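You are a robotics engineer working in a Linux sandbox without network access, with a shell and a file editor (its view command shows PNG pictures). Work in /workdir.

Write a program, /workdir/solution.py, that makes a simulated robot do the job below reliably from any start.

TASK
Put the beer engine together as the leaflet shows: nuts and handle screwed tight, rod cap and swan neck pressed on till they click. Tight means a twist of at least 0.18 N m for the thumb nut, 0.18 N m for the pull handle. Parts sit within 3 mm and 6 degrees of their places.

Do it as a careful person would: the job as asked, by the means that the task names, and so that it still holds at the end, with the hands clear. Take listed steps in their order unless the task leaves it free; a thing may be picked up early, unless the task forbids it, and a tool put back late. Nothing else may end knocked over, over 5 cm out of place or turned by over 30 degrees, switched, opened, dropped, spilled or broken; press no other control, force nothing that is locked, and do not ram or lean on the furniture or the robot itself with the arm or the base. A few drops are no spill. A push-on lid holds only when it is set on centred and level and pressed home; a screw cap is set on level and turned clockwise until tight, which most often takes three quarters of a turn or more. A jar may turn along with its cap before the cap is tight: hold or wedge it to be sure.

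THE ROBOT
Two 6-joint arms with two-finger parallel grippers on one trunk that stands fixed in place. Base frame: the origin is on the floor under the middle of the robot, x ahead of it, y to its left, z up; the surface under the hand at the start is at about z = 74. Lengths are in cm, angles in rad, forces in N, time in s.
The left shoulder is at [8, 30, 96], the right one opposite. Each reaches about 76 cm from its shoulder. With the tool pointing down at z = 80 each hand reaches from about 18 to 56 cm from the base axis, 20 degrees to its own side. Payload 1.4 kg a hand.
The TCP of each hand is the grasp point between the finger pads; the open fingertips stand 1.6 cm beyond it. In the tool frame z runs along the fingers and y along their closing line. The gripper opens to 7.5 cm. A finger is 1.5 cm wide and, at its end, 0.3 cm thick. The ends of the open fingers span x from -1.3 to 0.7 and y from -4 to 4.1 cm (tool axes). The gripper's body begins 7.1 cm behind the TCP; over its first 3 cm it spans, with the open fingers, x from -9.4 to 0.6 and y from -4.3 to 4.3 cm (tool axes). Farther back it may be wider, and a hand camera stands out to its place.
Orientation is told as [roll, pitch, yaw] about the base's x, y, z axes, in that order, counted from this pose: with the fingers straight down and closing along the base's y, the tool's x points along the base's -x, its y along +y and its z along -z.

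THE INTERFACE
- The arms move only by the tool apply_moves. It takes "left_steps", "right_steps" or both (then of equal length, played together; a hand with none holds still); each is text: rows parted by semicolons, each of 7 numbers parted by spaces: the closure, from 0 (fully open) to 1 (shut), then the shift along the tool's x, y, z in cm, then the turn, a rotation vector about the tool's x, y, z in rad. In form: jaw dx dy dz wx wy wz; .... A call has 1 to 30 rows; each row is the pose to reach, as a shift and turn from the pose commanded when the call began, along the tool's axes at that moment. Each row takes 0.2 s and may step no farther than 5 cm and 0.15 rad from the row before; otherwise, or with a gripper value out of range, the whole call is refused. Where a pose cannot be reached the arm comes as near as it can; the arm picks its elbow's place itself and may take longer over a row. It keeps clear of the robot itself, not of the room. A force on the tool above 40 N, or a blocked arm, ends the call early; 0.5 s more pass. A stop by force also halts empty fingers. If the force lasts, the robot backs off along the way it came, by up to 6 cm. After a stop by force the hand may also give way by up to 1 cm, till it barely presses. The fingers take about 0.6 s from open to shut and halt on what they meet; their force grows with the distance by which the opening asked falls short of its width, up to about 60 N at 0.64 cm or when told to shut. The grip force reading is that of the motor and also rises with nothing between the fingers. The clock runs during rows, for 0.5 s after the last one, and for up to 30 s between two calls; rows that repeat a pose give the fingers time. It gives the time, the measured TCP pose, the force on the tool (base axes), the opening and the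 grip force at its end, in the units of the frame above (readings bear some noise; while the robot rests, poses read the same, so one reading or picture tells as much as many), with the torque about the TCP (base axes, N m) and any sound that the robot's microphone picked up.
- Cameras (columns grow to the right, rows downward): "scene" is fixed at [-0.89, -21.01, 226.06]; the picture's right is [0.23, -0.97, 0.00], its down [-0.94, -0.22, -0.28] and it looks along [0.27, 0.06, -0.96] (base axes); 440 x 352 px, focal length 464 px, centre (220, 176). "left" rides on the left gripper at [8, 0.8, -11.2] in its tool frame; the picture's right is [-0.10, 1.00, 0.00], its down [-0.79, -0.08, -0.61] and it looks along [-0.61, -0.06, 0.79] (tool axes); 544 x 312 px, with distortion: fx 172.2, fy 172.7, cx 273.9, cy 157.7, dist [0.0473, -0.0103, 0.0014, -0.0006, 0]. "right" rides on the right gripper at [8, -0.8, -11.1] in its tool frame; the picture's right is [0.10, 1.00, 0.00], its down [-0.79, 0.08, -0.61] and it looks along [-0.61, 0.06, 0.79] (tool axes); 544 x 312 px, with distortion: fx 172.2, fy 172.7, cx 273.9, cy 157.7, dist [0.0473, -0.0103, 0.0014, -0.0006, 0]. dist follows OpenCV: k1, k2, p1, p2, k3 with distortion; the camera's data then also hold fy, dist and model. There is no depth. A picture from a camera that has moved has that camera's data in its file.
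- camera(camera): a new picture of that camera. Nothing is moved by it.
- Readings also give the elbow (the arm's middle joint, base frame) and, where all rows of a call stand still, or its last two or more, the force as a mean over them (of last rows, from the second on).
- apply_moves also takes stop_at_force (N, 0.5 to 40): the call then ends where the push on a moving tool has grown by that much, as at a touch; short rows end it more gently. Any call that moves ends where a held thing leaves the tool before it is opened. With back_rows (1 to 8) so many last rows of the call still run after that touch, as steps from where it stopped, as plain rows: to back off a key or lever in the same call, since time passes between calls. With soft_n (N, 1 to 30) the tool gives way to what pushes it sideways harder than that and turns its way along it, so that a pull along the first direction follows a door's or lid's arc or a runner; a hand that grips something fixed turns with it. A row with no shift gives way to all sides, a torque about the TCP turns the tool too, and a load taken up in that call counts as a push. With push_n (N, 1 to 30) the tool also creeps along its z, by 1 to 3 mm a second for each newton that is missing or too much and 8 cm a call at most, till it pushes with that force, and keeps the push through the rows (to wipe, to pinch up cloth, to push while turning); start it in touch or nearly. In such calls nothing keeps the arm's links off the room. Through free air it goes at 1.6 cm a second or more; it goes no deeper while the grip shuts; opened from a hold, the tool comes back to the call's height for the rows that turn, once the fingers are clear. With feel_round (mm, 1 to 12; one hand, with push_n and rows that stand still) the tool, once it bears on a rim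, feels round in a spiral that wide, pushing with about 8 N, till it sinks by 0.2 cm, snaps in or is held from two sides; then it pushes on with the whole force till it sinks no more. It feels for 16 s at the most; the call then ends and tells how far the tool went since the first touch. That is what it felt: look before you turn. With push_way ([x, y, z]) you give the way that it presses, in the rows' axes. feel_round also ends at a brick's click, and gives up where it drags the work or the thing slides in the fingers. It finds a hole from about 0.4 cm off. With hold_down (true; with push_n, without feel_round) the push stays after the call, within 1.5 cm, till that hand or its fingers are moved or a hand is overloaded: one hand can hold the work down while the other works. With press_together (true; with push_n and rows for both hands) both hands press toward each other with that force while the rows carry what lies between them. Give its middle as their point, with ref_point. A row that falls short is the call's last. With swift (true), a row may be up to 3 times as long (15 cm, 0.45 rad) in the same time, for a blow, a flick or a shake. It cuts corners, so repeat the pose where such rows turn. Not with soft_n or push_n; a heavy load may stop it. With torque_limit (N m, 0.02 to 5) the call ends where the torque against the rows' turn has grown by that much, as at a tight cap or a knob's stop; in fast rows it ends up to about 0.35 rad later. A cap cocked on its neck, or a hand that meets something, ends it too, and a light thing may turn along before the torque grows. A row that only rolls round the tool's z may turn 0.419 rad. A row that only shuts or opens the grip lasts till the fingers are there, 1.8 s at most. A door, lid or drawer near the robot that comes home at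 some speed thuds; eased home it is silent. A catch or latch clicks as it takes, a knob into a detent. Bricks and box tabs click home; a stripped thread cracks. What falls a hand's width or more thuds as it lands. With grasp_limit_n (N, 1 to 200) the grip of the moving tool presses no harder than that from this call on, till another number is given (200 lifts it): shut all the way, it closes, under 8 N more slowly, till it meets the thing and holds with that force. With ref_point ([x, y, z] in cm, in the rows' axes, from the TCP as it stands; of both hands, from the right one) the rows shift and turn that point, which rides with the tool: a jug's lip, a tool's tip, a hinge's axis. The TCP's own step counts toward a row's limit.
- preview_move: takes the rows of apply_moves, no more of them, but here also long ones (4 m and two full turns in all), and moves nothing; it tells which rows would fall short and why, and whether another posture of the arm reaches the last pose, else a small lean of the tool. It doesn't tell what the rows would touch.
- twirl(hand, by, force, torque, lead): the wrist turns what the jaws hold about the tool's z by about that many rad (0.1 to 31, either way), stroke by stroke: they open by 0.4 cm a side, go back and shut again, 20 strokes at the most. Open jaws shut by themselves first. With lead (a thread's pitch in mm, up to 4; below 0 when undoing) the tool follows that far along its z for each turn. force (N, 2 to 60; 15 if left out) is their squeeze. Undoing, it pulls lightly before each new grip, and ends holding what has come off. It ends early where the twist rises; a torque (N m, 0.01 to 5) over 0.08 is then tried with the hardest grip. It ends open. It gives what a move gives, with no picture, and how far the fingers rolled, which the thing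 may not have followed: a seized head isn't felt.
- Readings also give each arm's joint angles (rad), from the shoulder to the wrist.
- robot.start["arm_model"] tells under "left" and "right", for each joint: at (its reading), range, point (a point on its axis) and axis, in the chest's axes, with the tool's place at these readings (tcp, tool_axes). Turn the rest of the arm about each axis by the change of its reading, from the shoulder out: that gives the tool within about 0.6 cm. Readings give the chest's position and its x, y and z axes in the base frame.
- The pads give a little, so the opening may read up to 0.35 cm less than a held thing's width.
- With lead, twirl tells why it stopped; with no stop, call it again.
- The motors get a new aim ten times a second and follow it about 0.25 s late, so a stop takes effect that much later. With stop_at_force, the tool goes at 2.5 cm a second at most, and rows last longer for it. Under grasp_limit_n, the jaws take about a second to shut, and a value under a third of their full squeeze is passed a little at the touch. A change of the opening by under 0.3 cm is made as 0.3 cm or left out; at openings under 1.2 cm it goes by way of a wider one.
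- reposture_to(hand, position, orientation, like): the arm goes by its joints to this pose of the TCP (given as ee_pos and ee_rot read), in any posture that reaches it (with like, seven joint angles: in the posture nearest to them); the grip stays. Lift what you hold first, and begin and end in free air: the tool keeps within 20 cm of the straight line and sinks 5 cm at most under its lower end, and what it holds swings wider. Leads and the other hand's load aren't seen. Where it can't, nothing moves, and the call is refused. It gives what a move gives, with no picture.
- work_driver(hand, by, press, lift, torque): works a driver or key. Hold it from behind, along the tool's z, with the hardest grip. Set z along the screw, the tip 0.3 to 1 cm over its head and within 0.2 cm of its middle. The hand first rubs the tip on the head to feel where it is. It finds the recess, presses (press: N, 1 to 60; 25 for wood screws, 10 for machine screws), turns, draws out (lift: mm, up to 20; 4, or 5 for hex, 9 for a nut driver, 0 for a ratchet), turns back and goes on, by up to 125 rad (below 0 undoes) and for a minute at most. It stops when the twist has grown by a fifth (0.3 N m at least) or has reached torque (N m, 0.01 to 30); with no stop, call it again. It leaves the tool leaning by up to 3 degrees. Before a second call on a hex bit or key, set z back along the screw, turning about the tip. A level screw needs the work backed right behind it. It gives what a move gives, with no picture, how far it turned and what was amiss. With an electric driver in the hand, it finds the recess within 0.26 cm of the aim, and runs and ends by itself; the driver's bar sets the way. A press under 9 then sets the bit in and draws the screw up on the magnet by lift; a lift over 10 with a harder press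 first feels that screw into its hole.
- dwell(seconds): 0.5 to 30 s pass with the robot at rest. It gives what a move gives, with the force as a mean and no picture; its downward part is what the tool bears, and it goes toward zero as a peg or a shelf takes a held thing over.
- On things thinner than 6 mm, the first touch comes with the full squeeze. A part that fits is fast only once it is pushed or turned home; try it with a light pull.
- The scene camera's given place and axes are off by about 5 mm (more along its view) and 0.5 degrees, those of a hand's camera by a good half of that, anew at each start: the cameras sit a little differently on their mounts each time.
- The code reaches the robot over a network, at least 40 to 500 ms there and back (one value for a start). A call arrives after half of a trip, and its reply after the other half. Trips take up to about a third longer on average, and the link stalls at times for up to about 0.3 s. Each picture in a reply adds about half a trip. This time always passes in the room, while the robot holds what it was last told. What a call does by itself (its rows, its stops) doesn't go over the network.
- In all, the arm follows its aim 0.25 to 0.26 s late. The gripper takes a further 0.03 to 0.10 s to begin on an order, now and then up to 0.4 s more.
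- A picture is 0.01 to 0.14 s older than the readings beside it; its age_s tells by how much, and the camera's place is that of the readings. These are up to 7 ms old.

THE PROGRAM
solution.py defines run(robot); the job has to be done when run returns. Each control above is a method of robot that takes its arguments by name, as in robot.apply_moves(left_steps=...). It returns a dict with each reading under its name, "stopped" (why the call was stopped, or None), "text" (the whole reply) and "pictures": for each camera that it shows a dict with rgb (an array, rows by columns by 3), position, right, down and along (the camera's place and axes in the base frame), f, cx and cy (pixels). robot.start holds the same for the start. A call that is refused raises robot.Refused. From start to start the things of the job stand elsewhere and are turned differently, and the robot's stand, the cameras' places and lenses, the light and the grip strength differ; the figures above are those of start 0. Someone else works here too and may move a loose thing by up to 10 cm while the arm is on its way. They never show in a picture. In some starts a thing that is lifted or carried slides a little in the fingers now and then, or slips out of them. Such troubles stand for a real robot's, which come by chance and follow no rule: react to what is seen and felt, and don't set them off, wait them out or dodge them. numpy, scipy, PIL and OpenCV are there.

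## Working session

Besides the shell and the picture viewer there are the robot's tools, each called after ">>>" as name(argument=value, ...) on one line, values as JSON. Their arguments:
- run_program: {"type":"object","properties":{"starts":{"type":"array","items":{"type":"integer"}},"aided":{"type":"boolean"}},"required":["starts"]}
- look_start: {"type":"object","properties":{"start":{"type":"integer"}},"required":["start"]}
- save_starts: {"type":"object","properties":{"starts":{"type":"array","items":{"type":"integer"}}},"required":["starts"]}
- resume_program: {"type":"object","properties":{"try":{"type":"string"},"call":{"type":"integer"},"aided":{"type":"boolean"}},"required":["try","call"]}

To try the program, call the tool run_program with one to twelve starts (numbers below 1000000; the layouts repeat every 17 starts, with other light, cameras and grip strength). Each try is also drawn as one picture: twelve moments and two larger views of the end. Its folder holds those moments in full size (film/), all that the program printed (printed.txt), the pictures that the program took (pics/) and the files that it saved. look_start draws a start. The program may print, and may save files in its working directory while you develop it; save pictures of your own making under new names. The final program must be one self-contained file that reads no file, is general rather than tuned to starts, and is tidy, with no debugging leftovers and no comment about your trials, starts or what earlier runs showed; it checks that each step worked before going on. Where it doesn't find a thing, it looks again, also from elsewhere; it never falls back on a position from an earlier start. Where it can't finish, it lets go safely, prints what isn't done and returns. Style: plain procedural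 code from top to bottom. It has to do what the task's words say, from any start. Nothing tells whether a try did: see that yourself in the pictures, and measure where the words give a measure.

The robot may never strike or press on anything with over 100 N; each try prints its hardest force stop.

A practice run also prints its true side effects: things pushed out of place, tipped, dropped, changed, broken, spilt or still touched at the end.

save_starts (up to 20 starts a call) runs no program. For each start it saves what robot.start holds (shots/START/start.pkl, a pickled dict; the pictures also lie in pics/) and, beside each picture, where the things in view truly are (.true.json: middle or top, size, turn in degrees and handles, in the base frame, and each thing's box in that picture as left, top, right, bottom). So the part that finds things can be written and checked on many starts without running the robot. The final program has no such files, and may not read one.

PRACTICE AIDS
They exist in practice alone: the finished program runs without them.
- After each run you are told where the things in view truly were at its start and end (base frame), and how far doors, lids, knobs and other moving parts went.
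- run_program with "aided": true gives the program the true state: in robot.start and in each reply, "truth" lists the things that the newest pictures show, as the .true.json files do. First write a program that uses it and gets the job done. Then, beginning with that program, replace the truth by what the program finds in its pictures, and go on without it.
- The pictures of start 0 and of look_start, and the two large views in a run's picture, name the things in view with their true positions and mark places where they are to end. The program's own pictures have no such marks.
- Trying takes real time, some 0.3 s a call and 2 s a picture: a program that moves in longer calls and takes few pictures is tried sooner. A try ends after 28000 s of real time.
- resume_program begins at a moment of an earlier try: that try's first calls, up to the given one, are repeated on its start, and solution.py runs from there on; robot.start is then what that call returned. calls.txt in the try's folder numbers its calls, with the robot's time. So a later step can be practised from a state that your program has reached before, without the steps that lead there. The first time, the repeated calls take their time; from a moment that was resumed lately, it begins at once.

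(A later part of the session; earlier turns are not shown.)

```bash
cd /workdir && cat src/80_handle.py src/85_seat.py
```

```text
# ---------------------------------------------------------------- taking and carrying parts

CAMERA_PLAY = np.array([0.12, 0.12, 0.12, 0.004, 0.004, 0.004])
SLID_PLAY = np.array([0.45, 0.08, 0.45, 0.03, 0.15, 0.03])
SEATED_PLAY = np.array([0.08, 0.08, 0.08, 0.006, 0.006, 0.015])


def centre_of(part):
    return pose(carry(part.T, [part.kind.middle])[0])


def sight(view, part, play, least):
    """Finds a resting part near where it is thought to be. A small miss is mostly the arm's own."""
    found = fit([(view, cover(view, part))], part.shape, part.T, centre_of(part), play, 5, True)
    if found.count > 20 and found.score < least * 0.6 ** part.doubts:
        part.doubts += 1
        raise Trouble(f"the {part.name} is not where it was")
    back = pose((carry(part.T, [part.kind.middle]) - carry(found.T, [part.kind.middle]))[0] * (0.7, 0.7, 1))
    part.T, view.T, view.arm.stand = back @ found.T, back @ view.T, back @ view.arm.stand
    return found


def take(part, move):
    """Looks at a part, grips it as planned and lifts it."""
    arm, wide = move.arm, min(move.width + 1.4, OPEN)
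    arm.stand, relative = arm.base, inverse(part.T) @ move.take
    before = pose(move.approach) @ move.take
    above = pose([(*(back * move.approach[:2]), up) for up in (7, 5, 3, 0) for back in (0, 0.6, 1.2)]) @ before
    travel(arm, above[np.argmax(ease(arm, above, wide, obstacles(), 1.5) > 0.5)], wide)
    found = sight(look(arm), part, (0.7, 0.7, 0.3, part.lean, part.lean, 0.1), 0.18)
    travel(arm, pose(move.approach) @ part.T @ relative)
    found = sight(look(arm), part, np.hstack([found.play, 0.06 * np.eye(6, 3)]), 0.15)
    arm.way_back = move.approach
    close = pose(0.2 * move.approach) @ part.T @ relative
    glide(arm, close, 0.9)
    learn_lag(arm, close, 0.7)
    sight(look(arm), part, np.hstack([found.play, 0.04 * np.eye(6, 3)]), 0.05)
    goal = part.T @ relative
    glide(arm, goal, 0.3)
    settle(arm, goal, 0.15, 1)
    set_jaws(arm, 0, grasp_limit_n=part.kind.squeeze)
    if not -0.45 < arm.width - move.width < 0.25:
        raise Trouble(f"the hand shut to {arm.width} cm on the {part.name}")
    arm.load, part.in_hand, part.move, move.held = part, inverse(move.G), move, arm.width
    arm.way_back = part.lift
    glide(arm, pose(part.lift) @ goal, 1.2)
    arm.way_back, part.lift, part.lean, part.doubts = None, 2.5 * EZ, 0.008, 0


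def holds(arm):
    return arm.load is not None and arm.width > arm.load.move.held - min(0.5, 0.5 * arm.load.move.held)


def grip_play(part):
    """How a held part may sit off its place in the hand; a small one is hardly turned by its weight."""
    lever = length(carry(part.in_hand, part.shape.edges[:, :3])[:, ::2]).max()
    roll = np.r_[0, 0, 0, 0.05 * (part.move.width in part.kind.rolls) * part.in_hand[:3, 2]]
    return np.linalg.cholesky(np.diag([0.15, 0.04, 0.15, 0.012, 0.005 * (lever + 1), 0.012]) ** 2 + np.outer(roll, roll))


def find_in_hand(part, views, give, expected):
    """Fits the held part to views. It is taken to have slid only where that suits them clearly better."""
    sights, tool = [(view, cover(view, part)) for view in views], views[0].tool
    found = fit(sights, part.shape, tool @ part.in_hand, tool, give * grip_play(part), 4, True)
    if found.score < expected:
        slid = fit(sights, part.shape, tool @ part.in_hand, tool, SLID_PLAY, 8, True)
        found = slid if slid.score > found.score + 0.11 / len(views) else found
    part.T, part.in_hand, part.score = found.T, inverse(tool) @ found.T, found.score
    return found


def held_grips(part):
    """The grip on a held part as it was measured and on the way to the planned one, and how much each counts."""
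    return between(inverse(part.in_hand), part.move.G, np.linspace(0, 1, 4)), np.full(4, part.move.width), 0.2 ** np.arange(4)


def check_grip(arm):
    if not holds(arm):
        raise Trouble(f"the {arm.load.name} slipped out of the hand")


def check_load(arm):
    """Finds how the part truly sits in the hand."""
    check_grip(arm)
    find_in_hand(arm.load, [look(arm)], 1, 0.25)


def locate(view, play, *without):
    """Corrects where a view was taken from by the engine in it; without play, as a new sighting."""
    camera = sight_engine(view) if play is None else None
    hiding, body = landmark(view, *without)
    for doubt in [2.5 * CAMERA_PLAY] if play is None else [play, 2.5 * play]:
        if camera is None:
            found = fit([(view, hiding)], body, world.engine, pose(view.tool[:3, 3]), doubt, 4)
            camera = world.engine @ inverse(found.T) @ view.T if found.score > 0.27 and found.count > 50 else None
    if camera is not None:
        view.T, view.tool = camera, camera @ inverse(view.arm.mount)
        view.hands[0] = view.hands[0][0], view.tool


def find_hand(arm, play, *without):
    """Corrects where a hand is by the engine in a new picture of its camera."""
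    view = look(arm)
    locate(view, play, *without)
    arm.stand = view.tool @ inverse(now(arm)) @ arm.stand


def measure(arm, support=None, afresh=False, bearing=False):
    """Finds both hands, the held part and what it is to sit on, all against the engine, in two new pictures.

    A hand that bears on something bends away from its readings, so its calibration stays as it is.
    """
    check_grip(arm)
    part, views = arm.load, [look(arm), look(other(arm))]
    locate(views[0], None if afresh else CAMERA_PLAY * (1, 1, 2.5 if bearing else 1, 1, 1, 1))
    if afresh:
        locate(views[1], None)
    views[1].hands[1] = views[0].hands[0]
    find_in_hand(part, views, 1.4 if afresh or bearing else 0.7, 1 if afresh else 0.8 * part.score)
    frame = pose(part.T[:3, 3])

    def play(slot, T, doubt):
        out = np.zeros((6, 28))
        out[:, 6 * slot:6 * slot + 6] = untwist(inverse(frame) @ moved(frame, T, 1e-3 * doubt.T)).T / 1e-3
        return out

    cameras = [play(slot, view.tool, 0.5 * np.diag(CAMERA_PLAY)) for slot, view in enumerate(views)]
    bodies = [(part, cameras[0] + play(2, views[0].tool, 0.6 * grip_play(part)))]
    if support:
        bodies.append((support, play(3, centre_of(support), np.diag(SEATED_PLAY))))
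    pairs, columns = [], iter(np.eye(28)[24:])
    for view, camera in zip(views, cameras):
        pairs.append((view, *landmark(view, support), world.engine, -camera))
        pairs += [(view, cover(view, thing), thing.shape, thing.T,
                   own - camera + np.outer(ray_play(view, thing.shape, thing.T, frame), next(columns)))
                  for thing, own in bodies]
    found = refine(pairs, frame, np.zeros(28), (2.5, 1.6, 1.4))
    for view, camera in zip(views, cameras):
        view.tool = moved(view.tool, frame, camera @ found.x)
        view.T = view.tool @ view.arm.mount
        if not bearing:
            view.arm.stand = view.tool @ inverse(now(view.arm)) @ view.arm.stand
    for thing, own in bodies:
        thing.T = moved(thing.T, frame, own @ found.x)
    part.in_hand, side = inverse(views[0].tool) @ part.T, len(bodies) + 2
    part.sure = found.scores[side] > 0.13 or found.counts[side] < 25
    found.views = views
    return found


def put_down(part, move):
    """Sets the held part on the table and lets go."""
    arm = move.arm
    check_load(arm)
    goal = move.place @ inverse(part.in_hand)
    travel(arm, shift(z=2) @ goal)
    glide(arm, shift(z=0.5) @ goal)
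    settle(arm, shift(z=0.5) @ goal, 0.12, 1)
    glide(arm, shift(z=-0.1) @ goal, 0.3)
    let_go(arm, move, 1.2)
    part.T = move.place


def lay_aside(part, move):
    """Puts the held part on the table, wherever the present grip allows."""
    (places, steady), (G, widths, worth) = table_places(part), held_grips(part)
    score, tools, backs = stands(move.arm, part, places, G, widths, 2.5 * EZ, 1.2, 3)
    if score.max() <= 0:
        raise Trouble(f"the {part.name} cannot be put down")
    best = np.unravel_index(np.argmax(score * steady * worth * world.chance.uniform(0.8, 1, score.shape)), score.shape)
    move.place, move.back = tools[best] @ inverse(G[best[1]]), backs[best]
    put_down(part, move)


def let_go(arm, move, wider):
    arm.load, arm.way_back = None, move.back
    set_jaws(arm, min(move.width + wider, OPEN))
    back_off(arm)


def back_off(arm):
    """Draws the hand away from what its fingers are round."""
    way, arm.way_back = arm.way_back, None
    if way is not None:
        glide(arm, pose(way) @ now(arm), 1.0)


def free_hand(arm):
    """Draws a hand back from its work, and opens it first unless it holds its part."""
    if not holds(arm):
        arm.load = None
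        if arm.way_back is not None:
            set_jaws(arm, min(arm.width + 0.8, OPEN))
    back_off(arm)
    resync(arm)


# ---------------------------------------------------------------- seating parts

def named(name):
    return next((thing for thing in world.things if thing.name == name), None)


def target(step, move, gap):
    """The pose of the part when it is the gap short of its seat, for one or many gaps."""
    off = np.zeros(3)
    if step.support and np.max(gap) > step.guided:
        off = (carry(step.support.T, [step.mate]) - carry(world.engine @ step.support.seat, [step.mate]))[0] * (1, 1, 0)
    return pose(off + np.multiply.outer(gap, way_out(step))) @ move.place


def hold_at(arm, place):
    """The tool pose that puts the held part at a pose."""
    return place @ inverse(arm.load.in_hand)


def gap_of(step, move, T=None):
    """How far a pose of the part is from the seat; without a pose, by the arm's readings."""
    T = now(move.arm) @ move.arm.load.in_hand if T is None else T
    return (T - move.place)[:3, 3] @ way_out(step)


def choose_stand(part, step, move):
    """Picks how the hand will stand at the seat, by how the part truly sits in it."""
    G, widths, worth = held_grips(part)
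    score, tools, backs = seat_stands(move.arm, part, step, G, widths)
    score *= worth * (length((G - G[0])[:, :3, 3]) < 0.5) * (pace(G, G[0]) < 4)
    if score.max() <= 0:
        raise Trouble(f"the {part.name} sits badly in the hand")
    best = np.unravel_index(score.argmax(), score.shape)
    move.place, move.back = tools[best] @ inverse(G[best[1]]), backs[best]


def bring(part, step, move):
    """Carries the part to before its seat and posts the other hand as a watcher."""
    arm, first = move.arm, step.entries[0]
    check_load(arm)
    arm.stand = arm.base
    choose_stand(part, step, move)
    places = target(step, move, [first, 0, first + 1.5])
    tools = hold_at(arm, places)
    travel(arm, tools[2])
    swept = [turned(tools[1], places[1], angle) for angle in np.arange(1, step.sweep, 5) * 5 * DEG]
    post_watcher(other(arm), part, places[:2], [*tools, pose(move.back) @ tools[1], *swept])
    check_load(arm)
    measure(arm, step.support, afresh=True)


def line_up(step, move, gap, within=0.12, rounds=3):
    """Brings the held part straight before its seat, by what both cameras show.

    It always comes in along the way to the seat, so that the joints' friction acts as it will further on.
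    """
    arm = move.arm
    for gain in (0.9, 0.6, 0.6, 0.6)[:rounds]:
        goals = hold_at(arm, target(step, move, gap + np.array([0.4, 0.25, 0.1, 0])))
        send(arm, np.concatenate([straight(now(arm), goals[0], 0.8), goals]))
        learn_lag(arm, goals[-1], gain)
        measure(arm, step.support)
        error = miss(arm.load.T, target(step, move, gap))
        if length(np.cross(error[:3], way_out(step))) < within and length(error[3:]) < 0.025:
            return


def advance(step, move, gap, most, aside=(0, 0, 0)):
    """Moves the held part along its way until the readings put it at the gap, or the most force does not move it."""
    arm, way = move.arm, -way_out(step)
    soft, force, here = softness(arm, way), 0, gap_of(step, move)
    told, bearing = here, 0
    while here > gap + 0.08 and not world.clicked:
        goal = max(here - min(0.7, most * soft), gap)
        limit = most - (here - goal) / soft
        force, rows = min(force, limit), int(abs(told - goal) / 0.16) + 2
        send(arm, hold_at(arm, pose(aside) @ target(step, move, np.linspace(told, goal, rows)[1:])),
             np.outer(np.linspace(bearing, force, rows)[1:], way))
        gone, here, told, bearing = here - gap_of(step, move), gap_of(step, move), goal, force
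        if gone < 0.1 and force > limit - 1:
            return
        force = max(force + 0.8 * (here - goal) / soft + 2.5 * (gone < 0.05), 0)


def seen_gap(part, step, move):
    """Eases the push, which bends the arm, and measures the gap in new pictures."""
    if move.arm.bearing > 7:
        glide(move.arm, hold_at(move.arm, target(step, move, gap_of(step, move))))
    measure(move.arm, step.support, bearing=True)
    return gap_of(step, move, part.T)


def enter(part, step, move, entry):
    """Tries with light touches until the part has found the hole or peg that it meets at this gap."""
    line_up(step, move, entry + 0.3)
    for attempt in range(8):
        aside = np.cross(world.chance.normal(0, min(0.03 * attempt, 0.12), 3), way_out(step))
        for most in (7 + attempt / 2, 14):
            advance(step, move, max(entry - 1, -0.15) - 0.04 * (most - 7), most, aside)
            gap = seen_gap(part, step, move)
            if gap < max(entry - 0.5, step.home) or world.clicked:
                return gap
            if gap > entry - 0.25:
                break
        line_up(step, move, entry + 0.3, rounds=2)
        if attempt > 1 and not part.sure:
            break
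    raise Trouble(f"the {part.name} does not find its way in")


def insert(part, step, move):
    """Leads the part past each place where it has to enter, and on till it is home; gives the gap that is left."""
    move.arm.way_back = (step.entries[0] + 1) * way_out(step)
    gap = enter(part, step, move, step.entries[0])
    for entry in step.entries[1:]:
        advance(step, move, entry + 0.7, 10)
        gap = enter(part, step, move, entry)
    for most in (10, 18, 26):
        if not world.clicked and (gap > step.home or most == 10 and step.finish is release):
            advance(step, move, gap_of(step, move) - max(gap, 0) - 0.03 * most, most)
            gap = seen_gap(part, step, move)
    if gap > step.home + 0.5 * step.pressed and not world.clicked:
        raise Trouble(f"the {part.name} does not go home")
    return gap


def check_seat(part):
    """Finds a part that was let go at its seat with both cameras; it may sit askew."""
    views = [look(arm) for arm in world.arms]
    for view in views:
        locate(view, CAMERA_PLAY, part)
    sights = [(view, cover(view, part)) for view in views]
    found = fit(sights, part.shape, part.T, part.T @ pose(part.kind.middle), (0.12, 0.12, 0.22, 0.03, 0.03, 0.03), 5, True)
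    askew = fit(sights, part.shape, part.T, part.T, (0.25, 0.25, 0.5, 0.13, 0.13, 0.06), 8, True)
    found = askew if askew.score > found.score + 0.08 else found
    part.T, found.views = found.T, views
    return found
```

```bash
cd /workdir && cat src/86_finish.py src/88_steps.py src/90_main.py
```

```text
# ---------------------------------------------------------------- making parts fast

PITCH, STROKE_LOSS, LOOSE, TIGHT = 0.1, 6 * DEG, 0.12, 0.3


def release(part, step, move):
    """Eases the push on a seated part and lets go of it."""
    glide(move.arm, hold_at(move.arm, target(step, move, gap_of(step, move, part.T))))
    let_go(move.arm, move, step.wider)


def hook(part, step, move):
    """Draws the ring's low side against the boss, lowers its high side past the boss's rim and lets it fall."""
    arm, drawn = move.arm, pose(-0.28 * unit(move.place[:3, 2] * (1, 1, 0))) @ move.place
    level = pose(drawn[:3, 3] - 0.3 * EZ, upright_to(drawn[:3, 2]).T @ drawn[:3, :3])
    tools = hold_at(arm, between(drawn, level, np.linspace(0, 0.85, 6)))
    free = np.cumprod(ease(arm, shift(z=0.6) @ tools, move.width + step.wider, obstacles()) > 0)
    send(arm, np.concatenate([straight(now(arm), tools[0], 0.1), tools[:free.sum()]]))
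    let_go(arm, move, step.wider)


def tamp(part):
    """Strokes the ring's high side down with the shut fingers, best laid across its wall, for as long as it sits askew."""
    arm, seat = part.move.arm, world.engine @ part.seat
    aside, swing, tilt = (a.ravel() * DEG for a in np.meshgrid(range(-40, 41, 10), range(0, 360, 15), range(10, 70, 5)))
    for out in (2.82, 2.72, 2.9):
        part.T = seat
        off, part.T = inverse(seat) @ check_seat(part).T, seat
        if off[2, 3] < 0.3 and off[2, 2] > np.cos(6 * DEG) or length(off[:2, 3]) > 0.8:
            return
        tips = pose(np.outer(0.3 * np.maximum(np.sin(swing), 0), EY)) @ pose([[(0, out, 3.4)], [(0, out, 2.7)], [(0, out + 0.1, 1)]])
        strokes = (seat @ spin(EZ, np.arctan2(off[0, 2], -off[1, 2]) + aside) @ tips
                   @ spin(EZ, swing) @ spin(EY, -tilt) @ pose(axes=DOWN) @ shift(-0.47, 0, -1.55))
        score = np.min([ease(arm, shift(z=0.1) @ tools, 0, obstacles(part), 0.35) for tools in strokes], 0)
        if score.max() <= 0:
            break
        above, near, down = strokes[:, np.argmax(score * np.cos(aside) * (1.3 + np.sin(swing)))]
        set_jaws(arm, 0)
        travel(arm, above)
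        arm.way_back = 2.5 * EZ
        find_hand(arm, CAMERA_PLAY, part)
        glide(arm, near, 0.3)
        learn_lag(arm, near, 0.7)
        send(arm, between(near, down, np.linspace(0, 1, 12)), np.outer(np.maximum(np.linspace(-2, 3, 12), 0), -EZ))
        back_off(arm)
    part.doubts += 1


def press(part, step, move):
    """Presses the held part on, straight and ever harder, until it clicks. The wrist may give out at the hardest pushes."""
    arm, way, across = move.arm, -way_out(step), np.zeros(3)
    goal = hold_at(arm, target(step, move, gap_of(step, move, part.T) - 0.2))
    for force in range(11, 39, 3):
        if not world.clicked:
            with suppress(Trouble):
                send(arm, [goal] * 2, force * way + across)
                across += 0.5 * (arm.force - (arm.force @ way) * way)
    if not world.clicked:
        raise Trouble(f"the {part.name} does not click")
    seen_gap(part, step, move)
    release(part, step, move)


def turned(T, axis, angle):
    """A pose after one or many clockwise turns about the z of the axis's frame."""
    return axis @ spin(EZ, -angle) @ inverse(axis) @ T


def hand_at(move, angle):
    """The tool round a threaded part, after one or many clockwise turns."""
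    return turned(move.place @ shift(z=0.15) @ move.G, move.place, angle)


def turning_arc(part, move):
    """The turns between which the open hand keeps clear."""
    turns = np.arange(-10, 76, 2.5) * DEG
    free = ease(move.arm, hand_at(move, turns), move.width + 0.7, obstacles(part))
    blocked = free < min(0.45, 0.8 * free[4])
    turns = turns[~blocked & (np.cumsum(blocked) == np.cumsum(blocked)[4])]
    return turns[0], max(turns[-1], turns[0] + 12 * DEG)


def start_thread(part, step, move):
    """Sets the held part on its thread, gives it a first turn and opens the hand round it."""
    arm = move.arm
    advance(step, move, gap_of(step, move) - 0.5, 8)
    tool = hold_at(arm, target(step, move, seen_gap(part, step, move)))
    move.place, move.held, arm.load, arm.way_back = target(step, move, 0), arm.width, None, move.back
    send(arm, turned(tool, move.place, np.arange(0, turning_arc(part, move)[1], 4 * DEG)))
    set_jaws(arm, move.width + 0.6)


def wind(part, move, way):
    """Turns a part by about this way down its thread, in light strokes; ends open."""
    sense, angle = np.sign(way), abs(way) / PITCH * 2 * np.pi
    start, end = turning_arc(part, move)[::int(sense)]
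    count = int(angle / (abs(end - start) - STROKE_LOSS)) + 1
    forth = np.linspace(start, start + sense * (angle / count + STROKE_LOSS), int(abs(end - start) / 0.14) + 2)
    stroke = np.r_[forth[-2::-1], start - 0.01 * sense, forth[1:], forth[-1] + 0.01 * sense]
    wide, shut = 1 - (move.width + 0.6) / OPEN, 1 - (move.held - 0.17) / OPEN
    jaws, each = np.r_[[wide] * (len(forth) - 1), [shut] * len(forth), wide], max(30 // len(stroke), 1)
    glide(move.arm, hand_at(move, forth[-1]))
    for done in range(0, count, each):
        repeats = min(each, count - done)
        send(move.arm, hand_at(move, np.tile(stroke, repeats)), jaws=np.tile(jaws, repeats), grasp_limit_n=200)
        learn_lag(move.arm, hand_at(move, stroke[-1]), 0.3)
    part.T = shift(z=-way) @ part.T


def thread_gap(part, move):
    """How far a part on its thread still is from its seat."""
    found = check_seat(part)
    off = inverse(move.place) @ found.T
    if found.score < 0.08 or length(off[:2, 3]) > 0.6 or off[2, 2] < np.cos(9 * DEG):
        raise Trouble(f"the {part.name} is not on its thread")
    part.T = move.place @ shift(z=off[2, 3])
    return off[2, 3]


def run_down(part, move):
    """Turns a part down its thread until it is nearly seated."""
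    gap = thread_gap(part, move)
    for _ in range(int(gap / 0.15) + 3):
        way = min(gap - LOOSE, 0.2)
        if way > 0.025:
            wind(part, move, way)
            gap = (gap - way + thread_gap(part, move)) / 2
    if gap > LOOSE + 0.2:
        part.doubts += 1
        raise Trouble(f"the {part.name} does not run down its thread")


def tighten(part, move, torque):
    """Turns a part with the hardest grip until it stands up to the torque right at the start of a stroke."""
    arm, (start, end) = move.arm, turning_arc(part, move)
    for _ in range(int(25 / (end - start)) + 3):
        glide(arm, hand_at(move, start))
        settle(arm, hand_at(move, start), 0.1, 1)
        set_jaws(arm, 0, grasp_limit_n=200)
        if arm.width < move.held - 0.5:
            raise Trouble(f"the hand missed the {part.name}")
        tight = send(arm, hand_at(move, start + np.arange(1, 6) * 1.2 * DEG), torque_limit=torque)["stopped"]
        if not tight:
            send(arm, hand_at(move, np.arange(start + 7 * DEG, end, 2 * DEG)[:30]), torque_limit=0.8 * torque)
        set_jaws(arm, move.width + 0.6)
        if tight:
            return
    raise Trouble(f"the {part.name} does not get tight")


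def leave(move):
    """Takes the open hand off a threaded part."""
    glide(move.arm, hand_at(move, 0))
    back_off(move.arm)
    resync(move.arm)


def reach_for(part, move):
    """Brings the open hand back round a threaded part, and the other hand to where it sees it."""
    arm, tool = move.arm, hand_at(move, 0)
    arm.stand = arm.base
    travel(arm, pose(move.back) @ tool, min(move.width + 0.8, OPEN))
    post_watcher(other(arm), part, part.T[None], [*hand_at(move, np.linspace(*turning_arc(part, move), 4)), now(arm)])
    arm.way_back = move.back
    for share, play in ((0.4, None), (0, CAMERA_PLAY)):
        find_hand(arm, play, part)
        glide(arm, pose(share * move.back) @ tool, 0.7)
        learn_lag(arm, pose(share * move.back) @ tool, 0.7)


def screw(part, torque=0):
    """Runs a part down its thread, and tightens it if a torque is given; ends with the hand round it."""
    if part.move.arm.way_back is None:
        reach_for(part, part.move)
    run_down(part, part.move)
    if torque:
        tighten(part, part.move, torque)


def screw_loosely(part):
    """Runs the first nut down to just above the head, which it would lever up if it bore on it alone."""
    screw(part)
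    head = named("cylinder head")
    dip, head.T = -(inverse(world.engine) @ check_seat(head).T)[2, 1], world.engine @ head.seat
    if dip > 1.5 * DEG:
        wind(part, part.move, -0.8 * dip - 0.05)
    leave(part.move)


def screw_pair(part):
    """Makes the second nut snug, then tightens the first and the second in turn."""
    first = next(thing for thing in world.things if thing.name == part.name and thing is not part)
    for nut, torque in ((part, 0.4 * TIGHT), (first, TIGHT), (part, TIGHT)):
        screw(nut, torque)
        leave(nut.move)


def screw_tight(part):
    screw(part, TIGHT)
    leave(part.move)


# ---------------------------------------------------------------- the leaflet's steps

def new_step(name, seat, entries, home=0.25, finish=release, fasten=None, wider=0.7, on=None, mate=None, guided=-9,
             leans=np.eye(4)[None]):
    """A step puts a part on its seat, a pose in the engine frame, coming in along the seat's z.

    Entries are the distances from the seat at which it has to find a hole or a peg, and it is home when
    it is that near. Where it goes onto another part, the mate is the point of that part which it meets,
    and which guides it down to the given distance.
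    """
    return SimpleNamespace(name=name, seat=seat, entries=entries, home=home, finish=finish, fasten=fasten, wider=wider,
                           on=on, mate=mate, guided=guided, leans=leans, pressed=finish is press,
                           sweep=16 if finish is start_thread else 1)


def hinged(*degrees):
    """Leans about a part's near edge."""
    return shift(y=-2.8) @ spin(EX, np.array(degrees) * DEG) @ shift(y=2.8)


STEPS = [
    new_step("sealing ring", shift(z=2.07), [0.45], 0.3, hook, tamp, wider=0.9,
             leans=ROUND[::4] @ shift(0, -0.2, 1.45) @ spin(EX, 7 * DEG)),
    new_step("inlet poppet", shift(z=2.5), [1.02], wider=0.6),
    new_step("pump cylinder", shift(z=2.57), [0.95], wider=0.8),
    new_step("piston", shift(z=3.78), [6.3], 0.35, wider=0.8, on="pump cylinder", mate=(0, 0, 7.5)),
    new_step("cylinder head", shift(z=9.76), [6.0, 2.49], wider=0.8),
    new_step("thumb nut", shift(0, STUD, 11.31), [1.3], 0.95, start_thread, screw_loosely),
    new_step("thumb nut", shift(0, -STUD, 11.31), [1.3], 0.95, start_thread, screw_pair),
    new_step("gland bush", shift(z=10.32), [5.48, 3.18, 0.98], on="piston", mate=(0, 0, 11), guided=1.8),
    new_step("rocker arm", shift(POST, 0, 13.56), [2.35], 0.3),
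    new_step("rod cap", shift(z=14.62), [1.2], 0.8, press, on="piston", mate=(0, 0, 11.9)),
    new_step("pivot pin", shift(POST, 2.39, 14.74) @ SIDEWAYS, [4.35]),
    new_step("drip catcher", shift(TRAY, 0, 2.07), [0.62], leans=hinged(0, 5, 10, 15, 20)),
    new_step("swan neck", shift(OUTLET, 0, 10.76), [1.57], 0.3, press, wider=0.8, on="cylinder head", mate=(OUTLET, 0, 2.5)),
    new_step("pump clip", shift(POST, 0, 15.91), [2.78, 1.14], 0.35, on="rocker arm", mate=(0, 0, 3.5),
             leans=np.concatenate([hinged(0, 3) @ spin(EZ, yaw * DEG) for yaw in (-3, 0, 3)])),
    new_step("pull handle", shift(POST, 0, 17.12), [1.57], 1.0, start_thread, screw_tight, on="rocker arm", mate=(0, 0, 5)),
]


# ---------------------------------------------------------------- the job

def fetch(part, step):
    """Takes a part in a grip that can bring it to its seat, putting it down and gripping it anew where needed."""
    for _ in range(4):
        calibrate()
        move = plan_move(part, step)
        part.failures.append(move)
        take(part, move)
        part.failures.pop()
        if move.final:
            return
        put_down(part, move)
    raise Trouble(f"no grip brings the {part.name} to its place")


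def is_home(step, found):
    """Whether a fit shows a part on its seat. The ring may lean round the boss, as the cylinder pushes it down."""
    off = inverse(world.engine @ step.seat) @ found.T
    leaning = step.fasten is tamp and length(off[:2, 3]) < 0.25 and off[2, 3] < 1.15
    return found.score > 0.1 and (leaning or length(off[:3, 3]) < 0.5 and off[2, 2] > np.cos(9 * DEG))


def find_at_seat(part, step):
    """The best fit, in pictures from near by, of a part that is on its seat or stuck on its way there."""
    part.T = world.engine @ step.seat
    views = close_views(part)
    for view in views:
        locate(view, CAMERA_PLAY, part)
    read_colours(views, part)
    places = pose(np.outer(np.arange(0, step.entries[0] + 0.8, 0.6), way_out(step))) @ part.T
    straight_on, askew = (examine(views, part, places, (0.12, 0.12, 0.2, lean, lean, 0.04))[0] for lean in (0.02, 0.12))
    return askew if askew.score > straight_on.score + 0.06 else straight_on


def find_again(part, step):
    """Looks for a part that no hand holds: at its seat if it was last near there, and then all over the table."""
    calibrate()
    last, seat, part.placed = part.T, world.engine @ step.seat, False
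    found = find_at_seat(part, step) if length((last - seat)[:3, 3]) < step.entries[0] + 3 else SimpleNamespace(merit=0)
    if found.merit < 0.25:
        views = survey(table_views)
        learn_from(views)
        read_colours(views, part)
        look_closer(part, rank(views, part, [*guesses(views, part)] + [last] * (not found.merit)))
        if part.sure and part.merit > 1.3 * found.merit:
            if length((part.T - last)[:3, 3]) > 1.5:
                part.failures, part.lift, part.doubts = [], 2.5 * EZ, 0
            return
    if found.merit < 0.1:
        part.T = last
        raise Trouble(f"the {part.name} is not in sight")
    off = inverse(seat) @ found.T
    caught = length(off[:2, 3]) < 0.6 and off[2, 3] < 1.2 and (off[2, 2] > np.cos(9 * DEG) or step.fasten is tamp)
    part.placed = caught and part.doubts < 2 if step.fasten else is_home(step, found) and world.clicked >= step.pressed
    part.T, part.sure, part.lift, part.lean = found.T, True, (step.entries[0] + 1.5 - off[2, 3]) * way_out(step), 0.04


def recover(part, step):
    """After a mishap, draws the hands back. A part that sits well in the hand gets a second try; any other is looked for."""
    for arm in world.arms:
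        if arm.load and world.clicked:
            let_go(arm, part.move, step.wider)
        free_hand(arm)
    if any(arm.load for arm in world.arms):
        part.failures.append(part.move)
        if sum(move is part.move for move in part.failures) > part.sure:
            lay_aside(part, part.move)
            look_closer(part, [SimpleNamespace(T=part.T, merit=1)])
    else:
        for arm in world.arms:
            park(arm)
        find_again(part, step)


def carry_out(step, part):
    """Does one step of the leaflet and checks it, with several attempts."""
    part.seat, step.support, world.clicked = step.seat, named(step.on), False
    for attempt in range(9):
        try:
            if attempt or not part.sure:
                recover(part, step)
            if not part.placed:
                if not any(arm.load for arm in world.arms):
                    fetch(part, step)
                bring(part, step, part.move)
                insert(part, step, part.move)
                step.finish(part, step, part.move)
                part.placed, part.T = True, part.T if step.fasten else world.engine @ step.seat
            if step.fasten:
                step.fasten(part)
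            if not is_home(step, check_seat(part)):
                raise Trouble(f"the {part.name} is not on its seat")
            part.T = world.engine @ step.seat
            return
        except MISHAPS as trouble:
            print(f"{step.name}: {trouble}")
    raise Trouble(f"the {step.name} could not be fitted")


def clear_hands():
    """Puts down whatever is still held and takes both arms away."""
    for action in (free_hand, lambda arm: arm.load and lay_aside(arm.load, arm.load.move), park):
        for arm in world.arms:
            try:
                action(arm)
            except MISHAPS as trouble:
                print(f"clearing the hands: {trouble}")


def begin(robot):
    """Sets up the arms' records and surveys the table, again from elsewhere if something is not found."""
    world.robot, world.chance = robot, np.random.default_rng(0)
    world.arms = [new_arm(side, robot.start) for side in ("left", "right")]
    for _ in range(3):
        try:
            return get_bearings()
        except MISHAPS as trouble:
            print(f"survey: {trouble}")
    raise Trouble("the things were not found")


def run(robot):
    steps = list(STEPS)
    try:
        begin(robot)
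        while steps:
            carry_out(steps[0], next(thing for thing in world.things if thing.name == steps[0].name and not thing.placed))
            steps.pop(0)
        print("The beer engine is put together.")
    except Trouble as trouble:
        print(f"Stopped, as {trouble}. Not fitted: {', '.join(step.name for step in steps)}.")
    clear_hands()
```

```bash
cd /workdir && cat dev/hooks.py dev/m_run.py dev/lg.py dev/sum.py dev/lib.py dev/ed.py
```

```text
# ================================================================ DEV LAYER
import os, pickle, time, traceback, copy, glob
np.set_printoptions(precision=2, suppress=True, linewidth=200)
DEV = SimpleNamespace(n=0, t=0, log=None, truth={}, t0=time.time(), snaps=0, quiet=False)
BOSS=[(57.4,-13),(52.5,16),(51.6,17.2),(63,8),(58.5,3),(62,-3),(57.5,8),(56.5,-2),(60,7),(62.5,-2),(57.5,3),(57,-13),(56,1),(57,7),(62.5,9),(62.5,-12),(62.5,-13)]

def note(*a):
    if DEV.log is None: DEV.log = open('log.txt', 'a')
    print(f'[{DEV.n} {DEV.t:.0f}s {time.time()-DEV.t0:.0f}r]', *a, file=DEV.log, flush=True)

def six(T):
    v = untwist(T); return f'{v[:3]} {np.degrees(v[3:]).round(1)}'

def eng(T):
    L = inverse(world.engine) @ T
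    return f'{L[:3,3]} z{np.degrees(L[:2,2]).round(1)} yaw{np.degrees(heading(L)):.1f}'

def keep_truth(r):
    tr = r.get('truth') if isinstance(r, dict) else None
    if tr:
        tr = tr['things'] if isinstance(tr, dict) else tr
        DEV.last = tr
        for name in {t['name'] for t in tr}:
            new = [t for t in tr if t['name'] == name]
            old = DEV.truth.get(name, [])
            if name == 'thumb nut' and len(new) == 1 and old:
                old = sorted(old, key=lambda t: -length(np.array(t['centre']) - new[0]['centre']))
                if len(old) == 2 or length(np.array(old[0]['centre']) - new[0]['centre']) > 1: new = new + old[:1]
            DEV.truth[name] = new

def truth_of(part):
    c = centre_of(part)[:3, 3]
    ts = [t for t in getattr(DEV, 'last', []) if t['name'] == part.name]
    if not ts: return ''
    t = min(ts, key=lambda t: length(t['centre'] - c))
    return f"est-true {c - t['centre']} true tilt {t['tilt']} yaw {t['yaw']} (est {np.degrees(heading(part.T)):.0f}) z {t['foot_top_z']}"

_call = call
def call(name, **a):
    r = _call(name, **a)
    DEV.n += 1; DEV.t = r.get('t', DEV.t); keep_truth(r)
    if name != 'camera':
        side = 'left' if 'left_steps' in a or a.get('hand') == 'left' else 'right'; arm = world.arms[side == 'right']
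        opts = {k: v for k, v in a.items() if not k.endswith('_steps')}
        rows = a.get(side + '_steps', '').count(';') + 1
        extra = [l for l in r['text'].split('\n') if l.strip() and not l.startswith(('t:', 'left_', 'right_', 'chest')) and 'joints allow' not in l]
        if not DEV.quiet or r['stopped']:
            note('  .', side[0], rows, opts or '', 'at', (inverse(world.engine) @ now(arm))[:3, 3] if hasattr(world, 'engine') else '', 'F', arm.force.round().astype(int), 'w', arm.width, r['stopped'] or '', ' '.join(extra)[:260])
    return r

_prepare = prepare
def prepare(picture):
    v = _prepare(picture); v.picture = picture; return v

def crop(view, focus, half, drawn=(), n=360):
    eye = view.T[:3, 3]; d = unit(focus - eye); r = unit(np.cross(d, EZ)); dn = np.cross(d, r); D = length(focus - eye)
    g = np.linspace(-half, half, n); P = focus + g[None, :, None] * r + g[:, None, None] * dn
    uv = project(view, P).astype('f4')
    im = cv2.remap(view.picture['rgb'][:, :, ::-1], uv[..., 0], uv[..., 1], cv2.INTER_LANCZOS4)
    im = np.ascontiguousarray((255 * (im / 255.) ** .7).astype('u1'))
    for k, (body, T, cov) in enumerate(drawn):
        _, pts, _, _ = seen_edges(view, body, T, cov)
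        for p in pts:
            w = (p - eye) * D / ((p - eye) @ d); u, v = (np.array([w @ r, w @ dn]) / half + 1) / 2 * (n - 1)
            if 0 <= u < n - 1 and 0 <= v < n - 1: im[int(v):int(v)+2, int(u):int(u)+2] = [(0, 255, 0), (0, 255, 255), (255, 0, 255), (255, 255, 0)][k % 4]
    return im

def snap(tag, views, focus, half, things=()):
    os.makedirs('snaps', exist_ok=True)
    ims = [crop(v, focus, half, [(BASE, world.engine, cover(v, BASE)) if t is BASE else (t.shape, t.T, cover(v, t)) for t in things if t is not None]) for v in views]
    im = np.ascontiguousarray(np.hstack(ims)); cv2.putText(im, f'{DEV.n} {tag}', (3, 13), 0, .45, (0, 255, 0), 1)
    DEV.snaps += 1
    cv2.imwrite(f'snaps/{DEV.n:04d}_{DEV.snaps%10}_{tag.replace(" ", "_")}.jpg', im, [1, 92])

def freeze(obj):
    class P(pickle.Pickler):
        def persistent_id(self, o):
            return ids.get(id(o))
    ids = {id(world.robot): ('robot',), id(BASE): ('BASE',), id(PEG_BOARD): ('PEG_BOARD',), id(PARTS_BLOCK): ('PARTS_BLOCK',)}
    for name, k in KINDS.items(): ids[id(k)] = ('kind', name); ids[id(k.shape)] = ('shape', name)
    def gather_views(o):
        if isinstance(o, (list, tuple)): [gather_views(x) for x in o]
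        elif isinstance(o, dict): [gather_views(x) for x in o.values()]
        elif hasattr(o, 'slant'):
            for f in ('gx', 'gy', 'slant'): ids[id(getattr(o, f))] = ('none',)
    gather_views(obj); gather_views(list(vars(world).values()))
    import io; b = io.BytesIO(); P(b).dump(obj); return b.getvalue()

def thaw(path, robot=None):
    class U(pickle.Unpickler):
        def persistent_load(self, k):
            return {'robot': lambda: robot, 'none': lambda: None, 'kind': lambda: KINDS[k[1]], 'shape': lambda: KINDS[k[1]].shape}.get(k[0], lambda: globals()[k[0]])()
    d = U(open(path, 'rb')).load()
    vars(world).clear(); vars(world).update(d['world']); DEV.n = d['n']; DEV.truth = d.get('truth', {}); DEV.last = d.get('last', [])
    def mend(o):
        if isinstance(o, (list, tuple)): [mend(x) for x in o]
        elif isinstance(o, dict): [mend(x) for x in o.values()]
        elif hasattr(o, 'slant') and o.slant is None:
            v = _prepare(o.picture)
            for f in ('rgb', 'gx', 'gy', 'slant'): setattr(o, f, getattr(v, f))
    vars(world).setdefault('chance', np.random.default_rng(0)); vars(world).setdefault('clicked', False); vars(world).setdefault('table', table_top((17, -76), (100, 76)))
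    for t in world.things:
        if getattr(t, 'kind', None): t.shape = t.kind.shape
    for a in world.arms:
        for k, v in dict(synced=9, bearing=0, way_back=None).items(): vars(a).setdefault(k, v)
        a.balls = hand_balls(a.mount)
    for t in world.things:
        for k, v in dict(failures=[], doubts=0, sure=True, score=.3, lift=(getattr(t, 'sunk', 0) + 2.5) * EZ, lean=.025 if getattr(t, 'sunk', 0) else .008).items(): vars(t).setdefault(k, v)
    mend(d); return d

def keep(tag, **extra):
    os.makedirs('ck', exist_ok=True)
    open(f'ck/{DEV.n:04d}_{tag.replace(" ", "_")}.pkl', 'wb').write(freeze(dict(world=vars(world), n=DEV.n, truth=DEV.truth, last=getattr(DEV, 'last', []), **extra)))

def true_T(t):
    n=t['name']; c=np.array(t['centre'],float); R=spin(EZ,t['yaw']*DEG)
    if n not in KINDS: return pose((c[0],c[1],74))@R
    k=KINDS[n]
    if n=='pivot pin': R=R@SIDEWAYS
    elif t['tilt']>20: R=R@spin(EY,-t['tilt']*DEG)
    return pose(c)@R@pose(-k.middle)

def things_of(truth):
    out=[]
    for t in truth:
        k=KINDS.get(t['name'])
        out.append(new_thing(t['name'],k.shape if k else {'peg board':PEG_BOARD,'parts block':PARTS_BLOCK}.get(t['name']) or shape([],unseen=box(-t['size'][0]/2,t['size'][0]/2,-t['size'][1]/2,t['size'][1]/2,0,t['size'][2],GLASS)),true_T(t)))
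        sunk={'swan neck':1.8,'pull handle':1.4}.get(t['name'],0)
        if sunk: out[-1].lift=(sunk+2.5)*EZ; out[-1].lean=.025
    return out

def wrap_fn(name, after):
    if name not in globals(): return
    f = globals()[name]
    def g(*a, **k):
        r = f(*a, **k); after(r, *a, **k); return r
    globals()[name] = g

def _sight(r, view, part, *a, **k):
    note('sight', part.name, f'score {r.score:.2f}', r.counts, 'x', r.x.round(1), 'stand', (view.arm.stand @ inverse(view.arm.base))[:3, 3], truth_of(part))
    snap('sight ' + part.name, [view], centre_of(part)[:3, 3], max(2.5, .7 * part.kind.span.max()), [part])
    keep('v sight ' + part.name, views=[view], part=part)
wrap_fn('sight', _sight)
wrap_fn('sight_engine', lambda r, view: note('engine seen', view.arm.side, None if r is None else six(inverse(view.T) @ r)))

def _load(r, part, views, *a):
    view = views[0]
    if len(views) > 1: return
    note('load', part.name, f'score {r.score:.2f}', r.counts, 'x', r.x, truth_of(part))
    snap('load ' + part.name, [view], centre_of(part)[:3, 3], max(2.5, .7 * part.kind.span.max()), [part])
    keep('v load ' + part.name, views=[view], part=part)
wrap_fn('find_in_hand', _load)

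def _measure(r, arm, support=None, *a, **k):
    part = arm.load
    if k.get('afresh') and hasattr(DEV, 'G'): note('INHAND', part.name, six(pose((part.in_hand @ pose(part.kind.middle))[:3, 3] - (inverse(DEV.G) @ pose(part.kind.middle))[:3, 3], (part.in_hand @ DEV.G)[:3, :3])))
    note('measure', part.name, eng(part.T), 'scores', r.scores, r.counts, 'x', np.abs(r.x[:24]).reshape(4, 6).max(1).round(1), truth_of(part), ('| sup ' + eng(support.T)) if support else '')
    snap('measure ' + part.name, r.views, part.T[:3, 3], max(4, .55 * part.kind.span[:2].max()), [part, BASE, support])
    keep('v measure ' + part.name, views=r.views, part=part, support=support)
wrap_fn('measure', _measure)

def _plan(m, part, *a, **k):
    T = inverse(world.engine) @ m.place @ m.G; DEV.G = m.G
    note('PLAN', part.name, m.arm.side, f'score {m.score:.2f} final {m.final} width {m.width} tilt {np.degrees(np.arccos(np.clip(-T[2,2],-1,1))):.0f} az {np.degrees(np.arctan2(-T[0,2],T[1,2])):.0f} G', m.G[:3, 3])
wrap_fn('plan_move', _plan)

def _seat(r, part):
    note('CHECK', part.name, eng(part.T), 'scores', r.scores, truth_of(part))
    snap('check ' + part.name, r.views, centre_of(part)[:3, 3], max(4, .6 * part.kind.span.max()), [part, BASE])
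    keep('v check ' + part.name, views=r.views, part=part)
wrap_fn('check_seat', _seat)

_play = play_rows
def play_rows(arm, aims, jaws=None, **o):
    before = arm.aim; r = _play(arm, aims, jaws, **o)
    with open('moves.txt', 'a') as f:
        print(DEV.n, int(arm.side == 'right'), int(arm.load is not None), len(aims), *np.r_[joints(arm.side, np.concatenate([before[None], aims])[-2]), joints(arm.side, arm.aim), joints(arm.side, arm.read), arm.force, arm.torque].round(5), file=f)
    return r
# dev main: RESUME=None or checkpoint glob
import builtins, resource, sys
def print(*a, **k):
    if 'file' in k: return builtins.print(*a, **k)
    if sys.exc_info()[0] not in (None, Trouble): note(traceback.format_exc())
    note('PRINT', *a); builtins.print(DEV.n, *[str(x)[:70] for x in a])
def rss(): return resource.getrusage(0).ru_maxrss // 1000, round(time.process_time())
def found_line(th):
    ts = DEV.truth.get(th.name) or [t for k, v in DEV.truth.items() if th.name in k for t in v]
    c = centre_of(th)[:3, 3] if th.kind else th.T[:3, 3]; e = ''
    if ts and th.name != 'leaflet':
        t = min(ts, key=lambda t: length((t['centre'] - c)[:2])); e = f"err {(c - t['centre']).round(1)} true tilt {t['tilt']} yaw {t['yaw']}"
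    return f"{th.name} {c.round(1)} tilt {np.degrees(np.arccos(np.clip(th.T[2,2],-1,1))):.0f} yaw {np.degrees(heading(th.T)):.0f} merit {getattr(th,'merit',0):.2f} sure {th.sure} {e}"
_find_things = find_things
def find_things(views):
    keep('survey', views=views); _find_things(views)
    for th in world.things: note('FOUND', found_line(th))
def _rank(r, views, part, poses):
    note('rank', len(views), found_line(part), np.array([f.merit for f in r]))
    if len(views) < 5:
        for v in views:
            f = fit([(v, cover(v, part))], part.shape, part.T, centre_of(part), (.4, .4, .2, 0, 0, .05), 5, True); note('   own', (f.T - part.T)[:3, 3], round(f.score, 2), v.picture.get('age_s'))
        keep('v close ' + part.name, views=views, part=part); snap('close ' + part.name, views, centre_of(part)[:3, 3], max(3, .7 * part.kind.span.max()), [part])
    elif len(views) < 16: keep('resurvey', views=views, part=part)
wrap_fn('rank', _rank)
wrap_fn('find_at_seat', lambda r, part, step: note('ATSEAT', part.name, eng(r.T), f'score {r.score:.2f} merit {r.merit:.2f}', truth_of(part)))
wrap_fn('find_again', lambda r, part, step: note('AGAIN', found_line(part), 'placed', part.placed))
wrap_fn('find_large', lambda r, views, name, body: note('LARGE', name, f'{r.score:.2f}', r.T[:3, 3], round(np.degrees(heading(r.T)))))
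_recover = recover
def recover(part, step):
    keep('trouble', k=[s is step for s in STEPS].index(True), part=part); _recover(part, step)
_insert = insert
def insert(part, step, move):
    k = [s is step for s in STEPS].index(True)
    keep(f'brought {k}', k=k, part=part); gap = _insert(part, step, move); note('SEATED', part.name, round(gap, 2), eng(part.T)); return gap
def run(robot):
    try:
        first = 0
        if robot.start['t'] > 0:
            d = thaw(glob.glob('/workdir/runs/' + RESUME.replace('@', os.getcwd().split('_')[-1]))[0], robot); first = d.get('k', 13)
            if 'part' in d:
                part, step = d['part'], STEPS[first]; part.sure = 'trouble' not in RESUME
                carry_out(step, part); first += 1
        else:
            keep_truth(robot.start); begin(robot)
            note('calibrated', len(world.sightings), 'engine', world.engine[:3, 3], np.degrees(heading(world.engine)), [(np.degrees(a.offsets), a.base[:3, 3]) for a in world.arms])
        for k in range(first, LAST + 1):
            keep(f'before {k}', k=k); note('STEP', k, STEPS[k].name, rss())
            carry_out(STEPS[k], next(t for t in world.things if t.name == STEPS[k].name and not t.placed))
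        print('done')
    except Trouble as e:
        print('STOP', e)
    except Exception:
        note(traceback.format_exc()); builtins.print(traceback.format_exc().strip().split("\n")[-1][:150]); return
    clear_hands()
#!/usr/bin/env python3
# lg.py run[:start] [from] [to] [all] : compact log
import sys,glob,re
r=sys.argv[1].split(':'); a=int(sys.argv[2]) if len(sys.argv)>2 else 0; b=int(sys.argv[3]) if len(sys.argv)>3 else 1e9; al=len(sys.argv)>4
for run in sorted(glob.glob(f'/workdir/runs/{int(r[0]):03d}_'+(f'start{r[1]}' if len(r)>1 else '*'))):
  print('==',run.split('/')[-1])
  for l in open(run+'/log.txt'):
    m=re.match(r'\[(\d+) (\d+)s \d+r\] (.*)',l)
    if not m:
        if l.strip() and not l.startswith('  '): print(l.rstrip()[:150])
        continue
    n=int(m[1]); t=m[3]
    if not a<=n<=b or t.startswith('engine seen') and 'None' not in t or t.startswith('Traceback'): continue
    if t.startswith('  .') and not al and not re.search(r'w [\d.]+ +\S',t): continue
    t=re.sub(r' yaw -?[\d.]+ \(est -?\d+\)','',t); t=re.sub(r' x \[[^\]]*\]','',t); t=re.sub(r'\] \[[\d ]+\]',']',t)
    t=re.sub(r' +',' ',t).replace('[ ','[').replace(' ]',']').replace(' 0.',' .').replace('[0.','[.').replace('-0.','-.').replace('est-true','e-t').replace('true tilt','tt').replace('scores','sc')
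    t=re.sub(r'^measure [a-z ]+','m ',t); t=re.sub(r'^(sight|load) [a-z ]+score',r'\1',t)
    print(n,t[:230])
#!/usr/bin/env python3
# sum.py run : one line per step
import sys,glob,re
r=sys.argv[1].split(':')
for run in sorted(glob.glob(f'/workdir/runs/{int(r[0]):03d}_'+(f'start{r[1]}' if len(r)>1 else '*'))):
    out=[];cur=None
    for l in open(run+'/log.txt'):
        m=re.match(r'\[(\d+) (\d+)s \d+r\] (.*)',l)
        if not m: continue
        t=m[3]
        if t.startswith('STEP'): cur=dict(k=t.split()[1],n=m[1],m=0,p='',t=0,h=''); out.append(cur)
        if not cur: continue
        if t.startswith('measure'): cur['m']+=1
        if t.startswith('PLAN'): cur['p']+=re.search(r' (l|r)(eft|ight) ',t)[1]
        if t.startswith('PRINT') and 'done' not in t: cur['t']+=1
        h=re.search(r'heard: (\w+)',t)
        if h and h[1]!='snap': cur['h']+='/'+h[1]
    print(run.split('_')[-1],' '.join(f"{c['k']}@{c['n']}:{c['p']}{c['m']}{'!'*c['t']}{c['h']}" for c in out))
# offline: src + hooks
import glob,pickle,json,time,sys
for f in sorted(glob.glob('/workdir/src/*.py')): exec(compile(open(f).read(),f,'exec'))
exec(open('/workdir/dev/hooks.py').read())
note=lambda *a: print(*a)
keep=lambda *a,**k: None
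def mosaic(ims,cols,out='/workdir/tmp/a.png'):
    h=max(i.shape[0] for i in ims);w=max(i.shape[1] for i in ims)
    ims=[cv2.copyMakeBorder(i,0,h-i.shape[0],0,w-i.shape[1],0) for i in ims]
    while len(ims)%cols: ims.append(np.zeros_like(ims[0]))
    cv2.imwrite(out,np.vstack([np.hstack(ims[i:i+cols]) for i in range(0,len(ims),cols)]))
def sub(path, old, new, count=1):
    path=path if path.startswith('/') else '/workdir/'+path
    s=open(path).read(); assert old in s, (path, old); open(path,'w').write(s.replace(old,new,count))
def put(path, name, new):
    """replace top-level def name by new text"""
    import re
    path=path if path.startswith('/') else '/workdir/'+path
    s=open(path).read(); m=re.search(r'^def '+name+r'\(.*?(?=^\S|\Z)',s[:],re.S|re.M) 
    a=m.start(); m2=re.search(r'^[^\s)]',s[a+4:].split('\n',1)[1],re.M); head=a+4+len(s[a+4:].split('\n',1)[0])+1
    b=head+m2.start() if m2 else len(s)
    open(path,'w').write(s[:a]+(new.strip('\n')+('\n\n\n' if m2 else '\n') if new.strip() else '')+s[b:])
```

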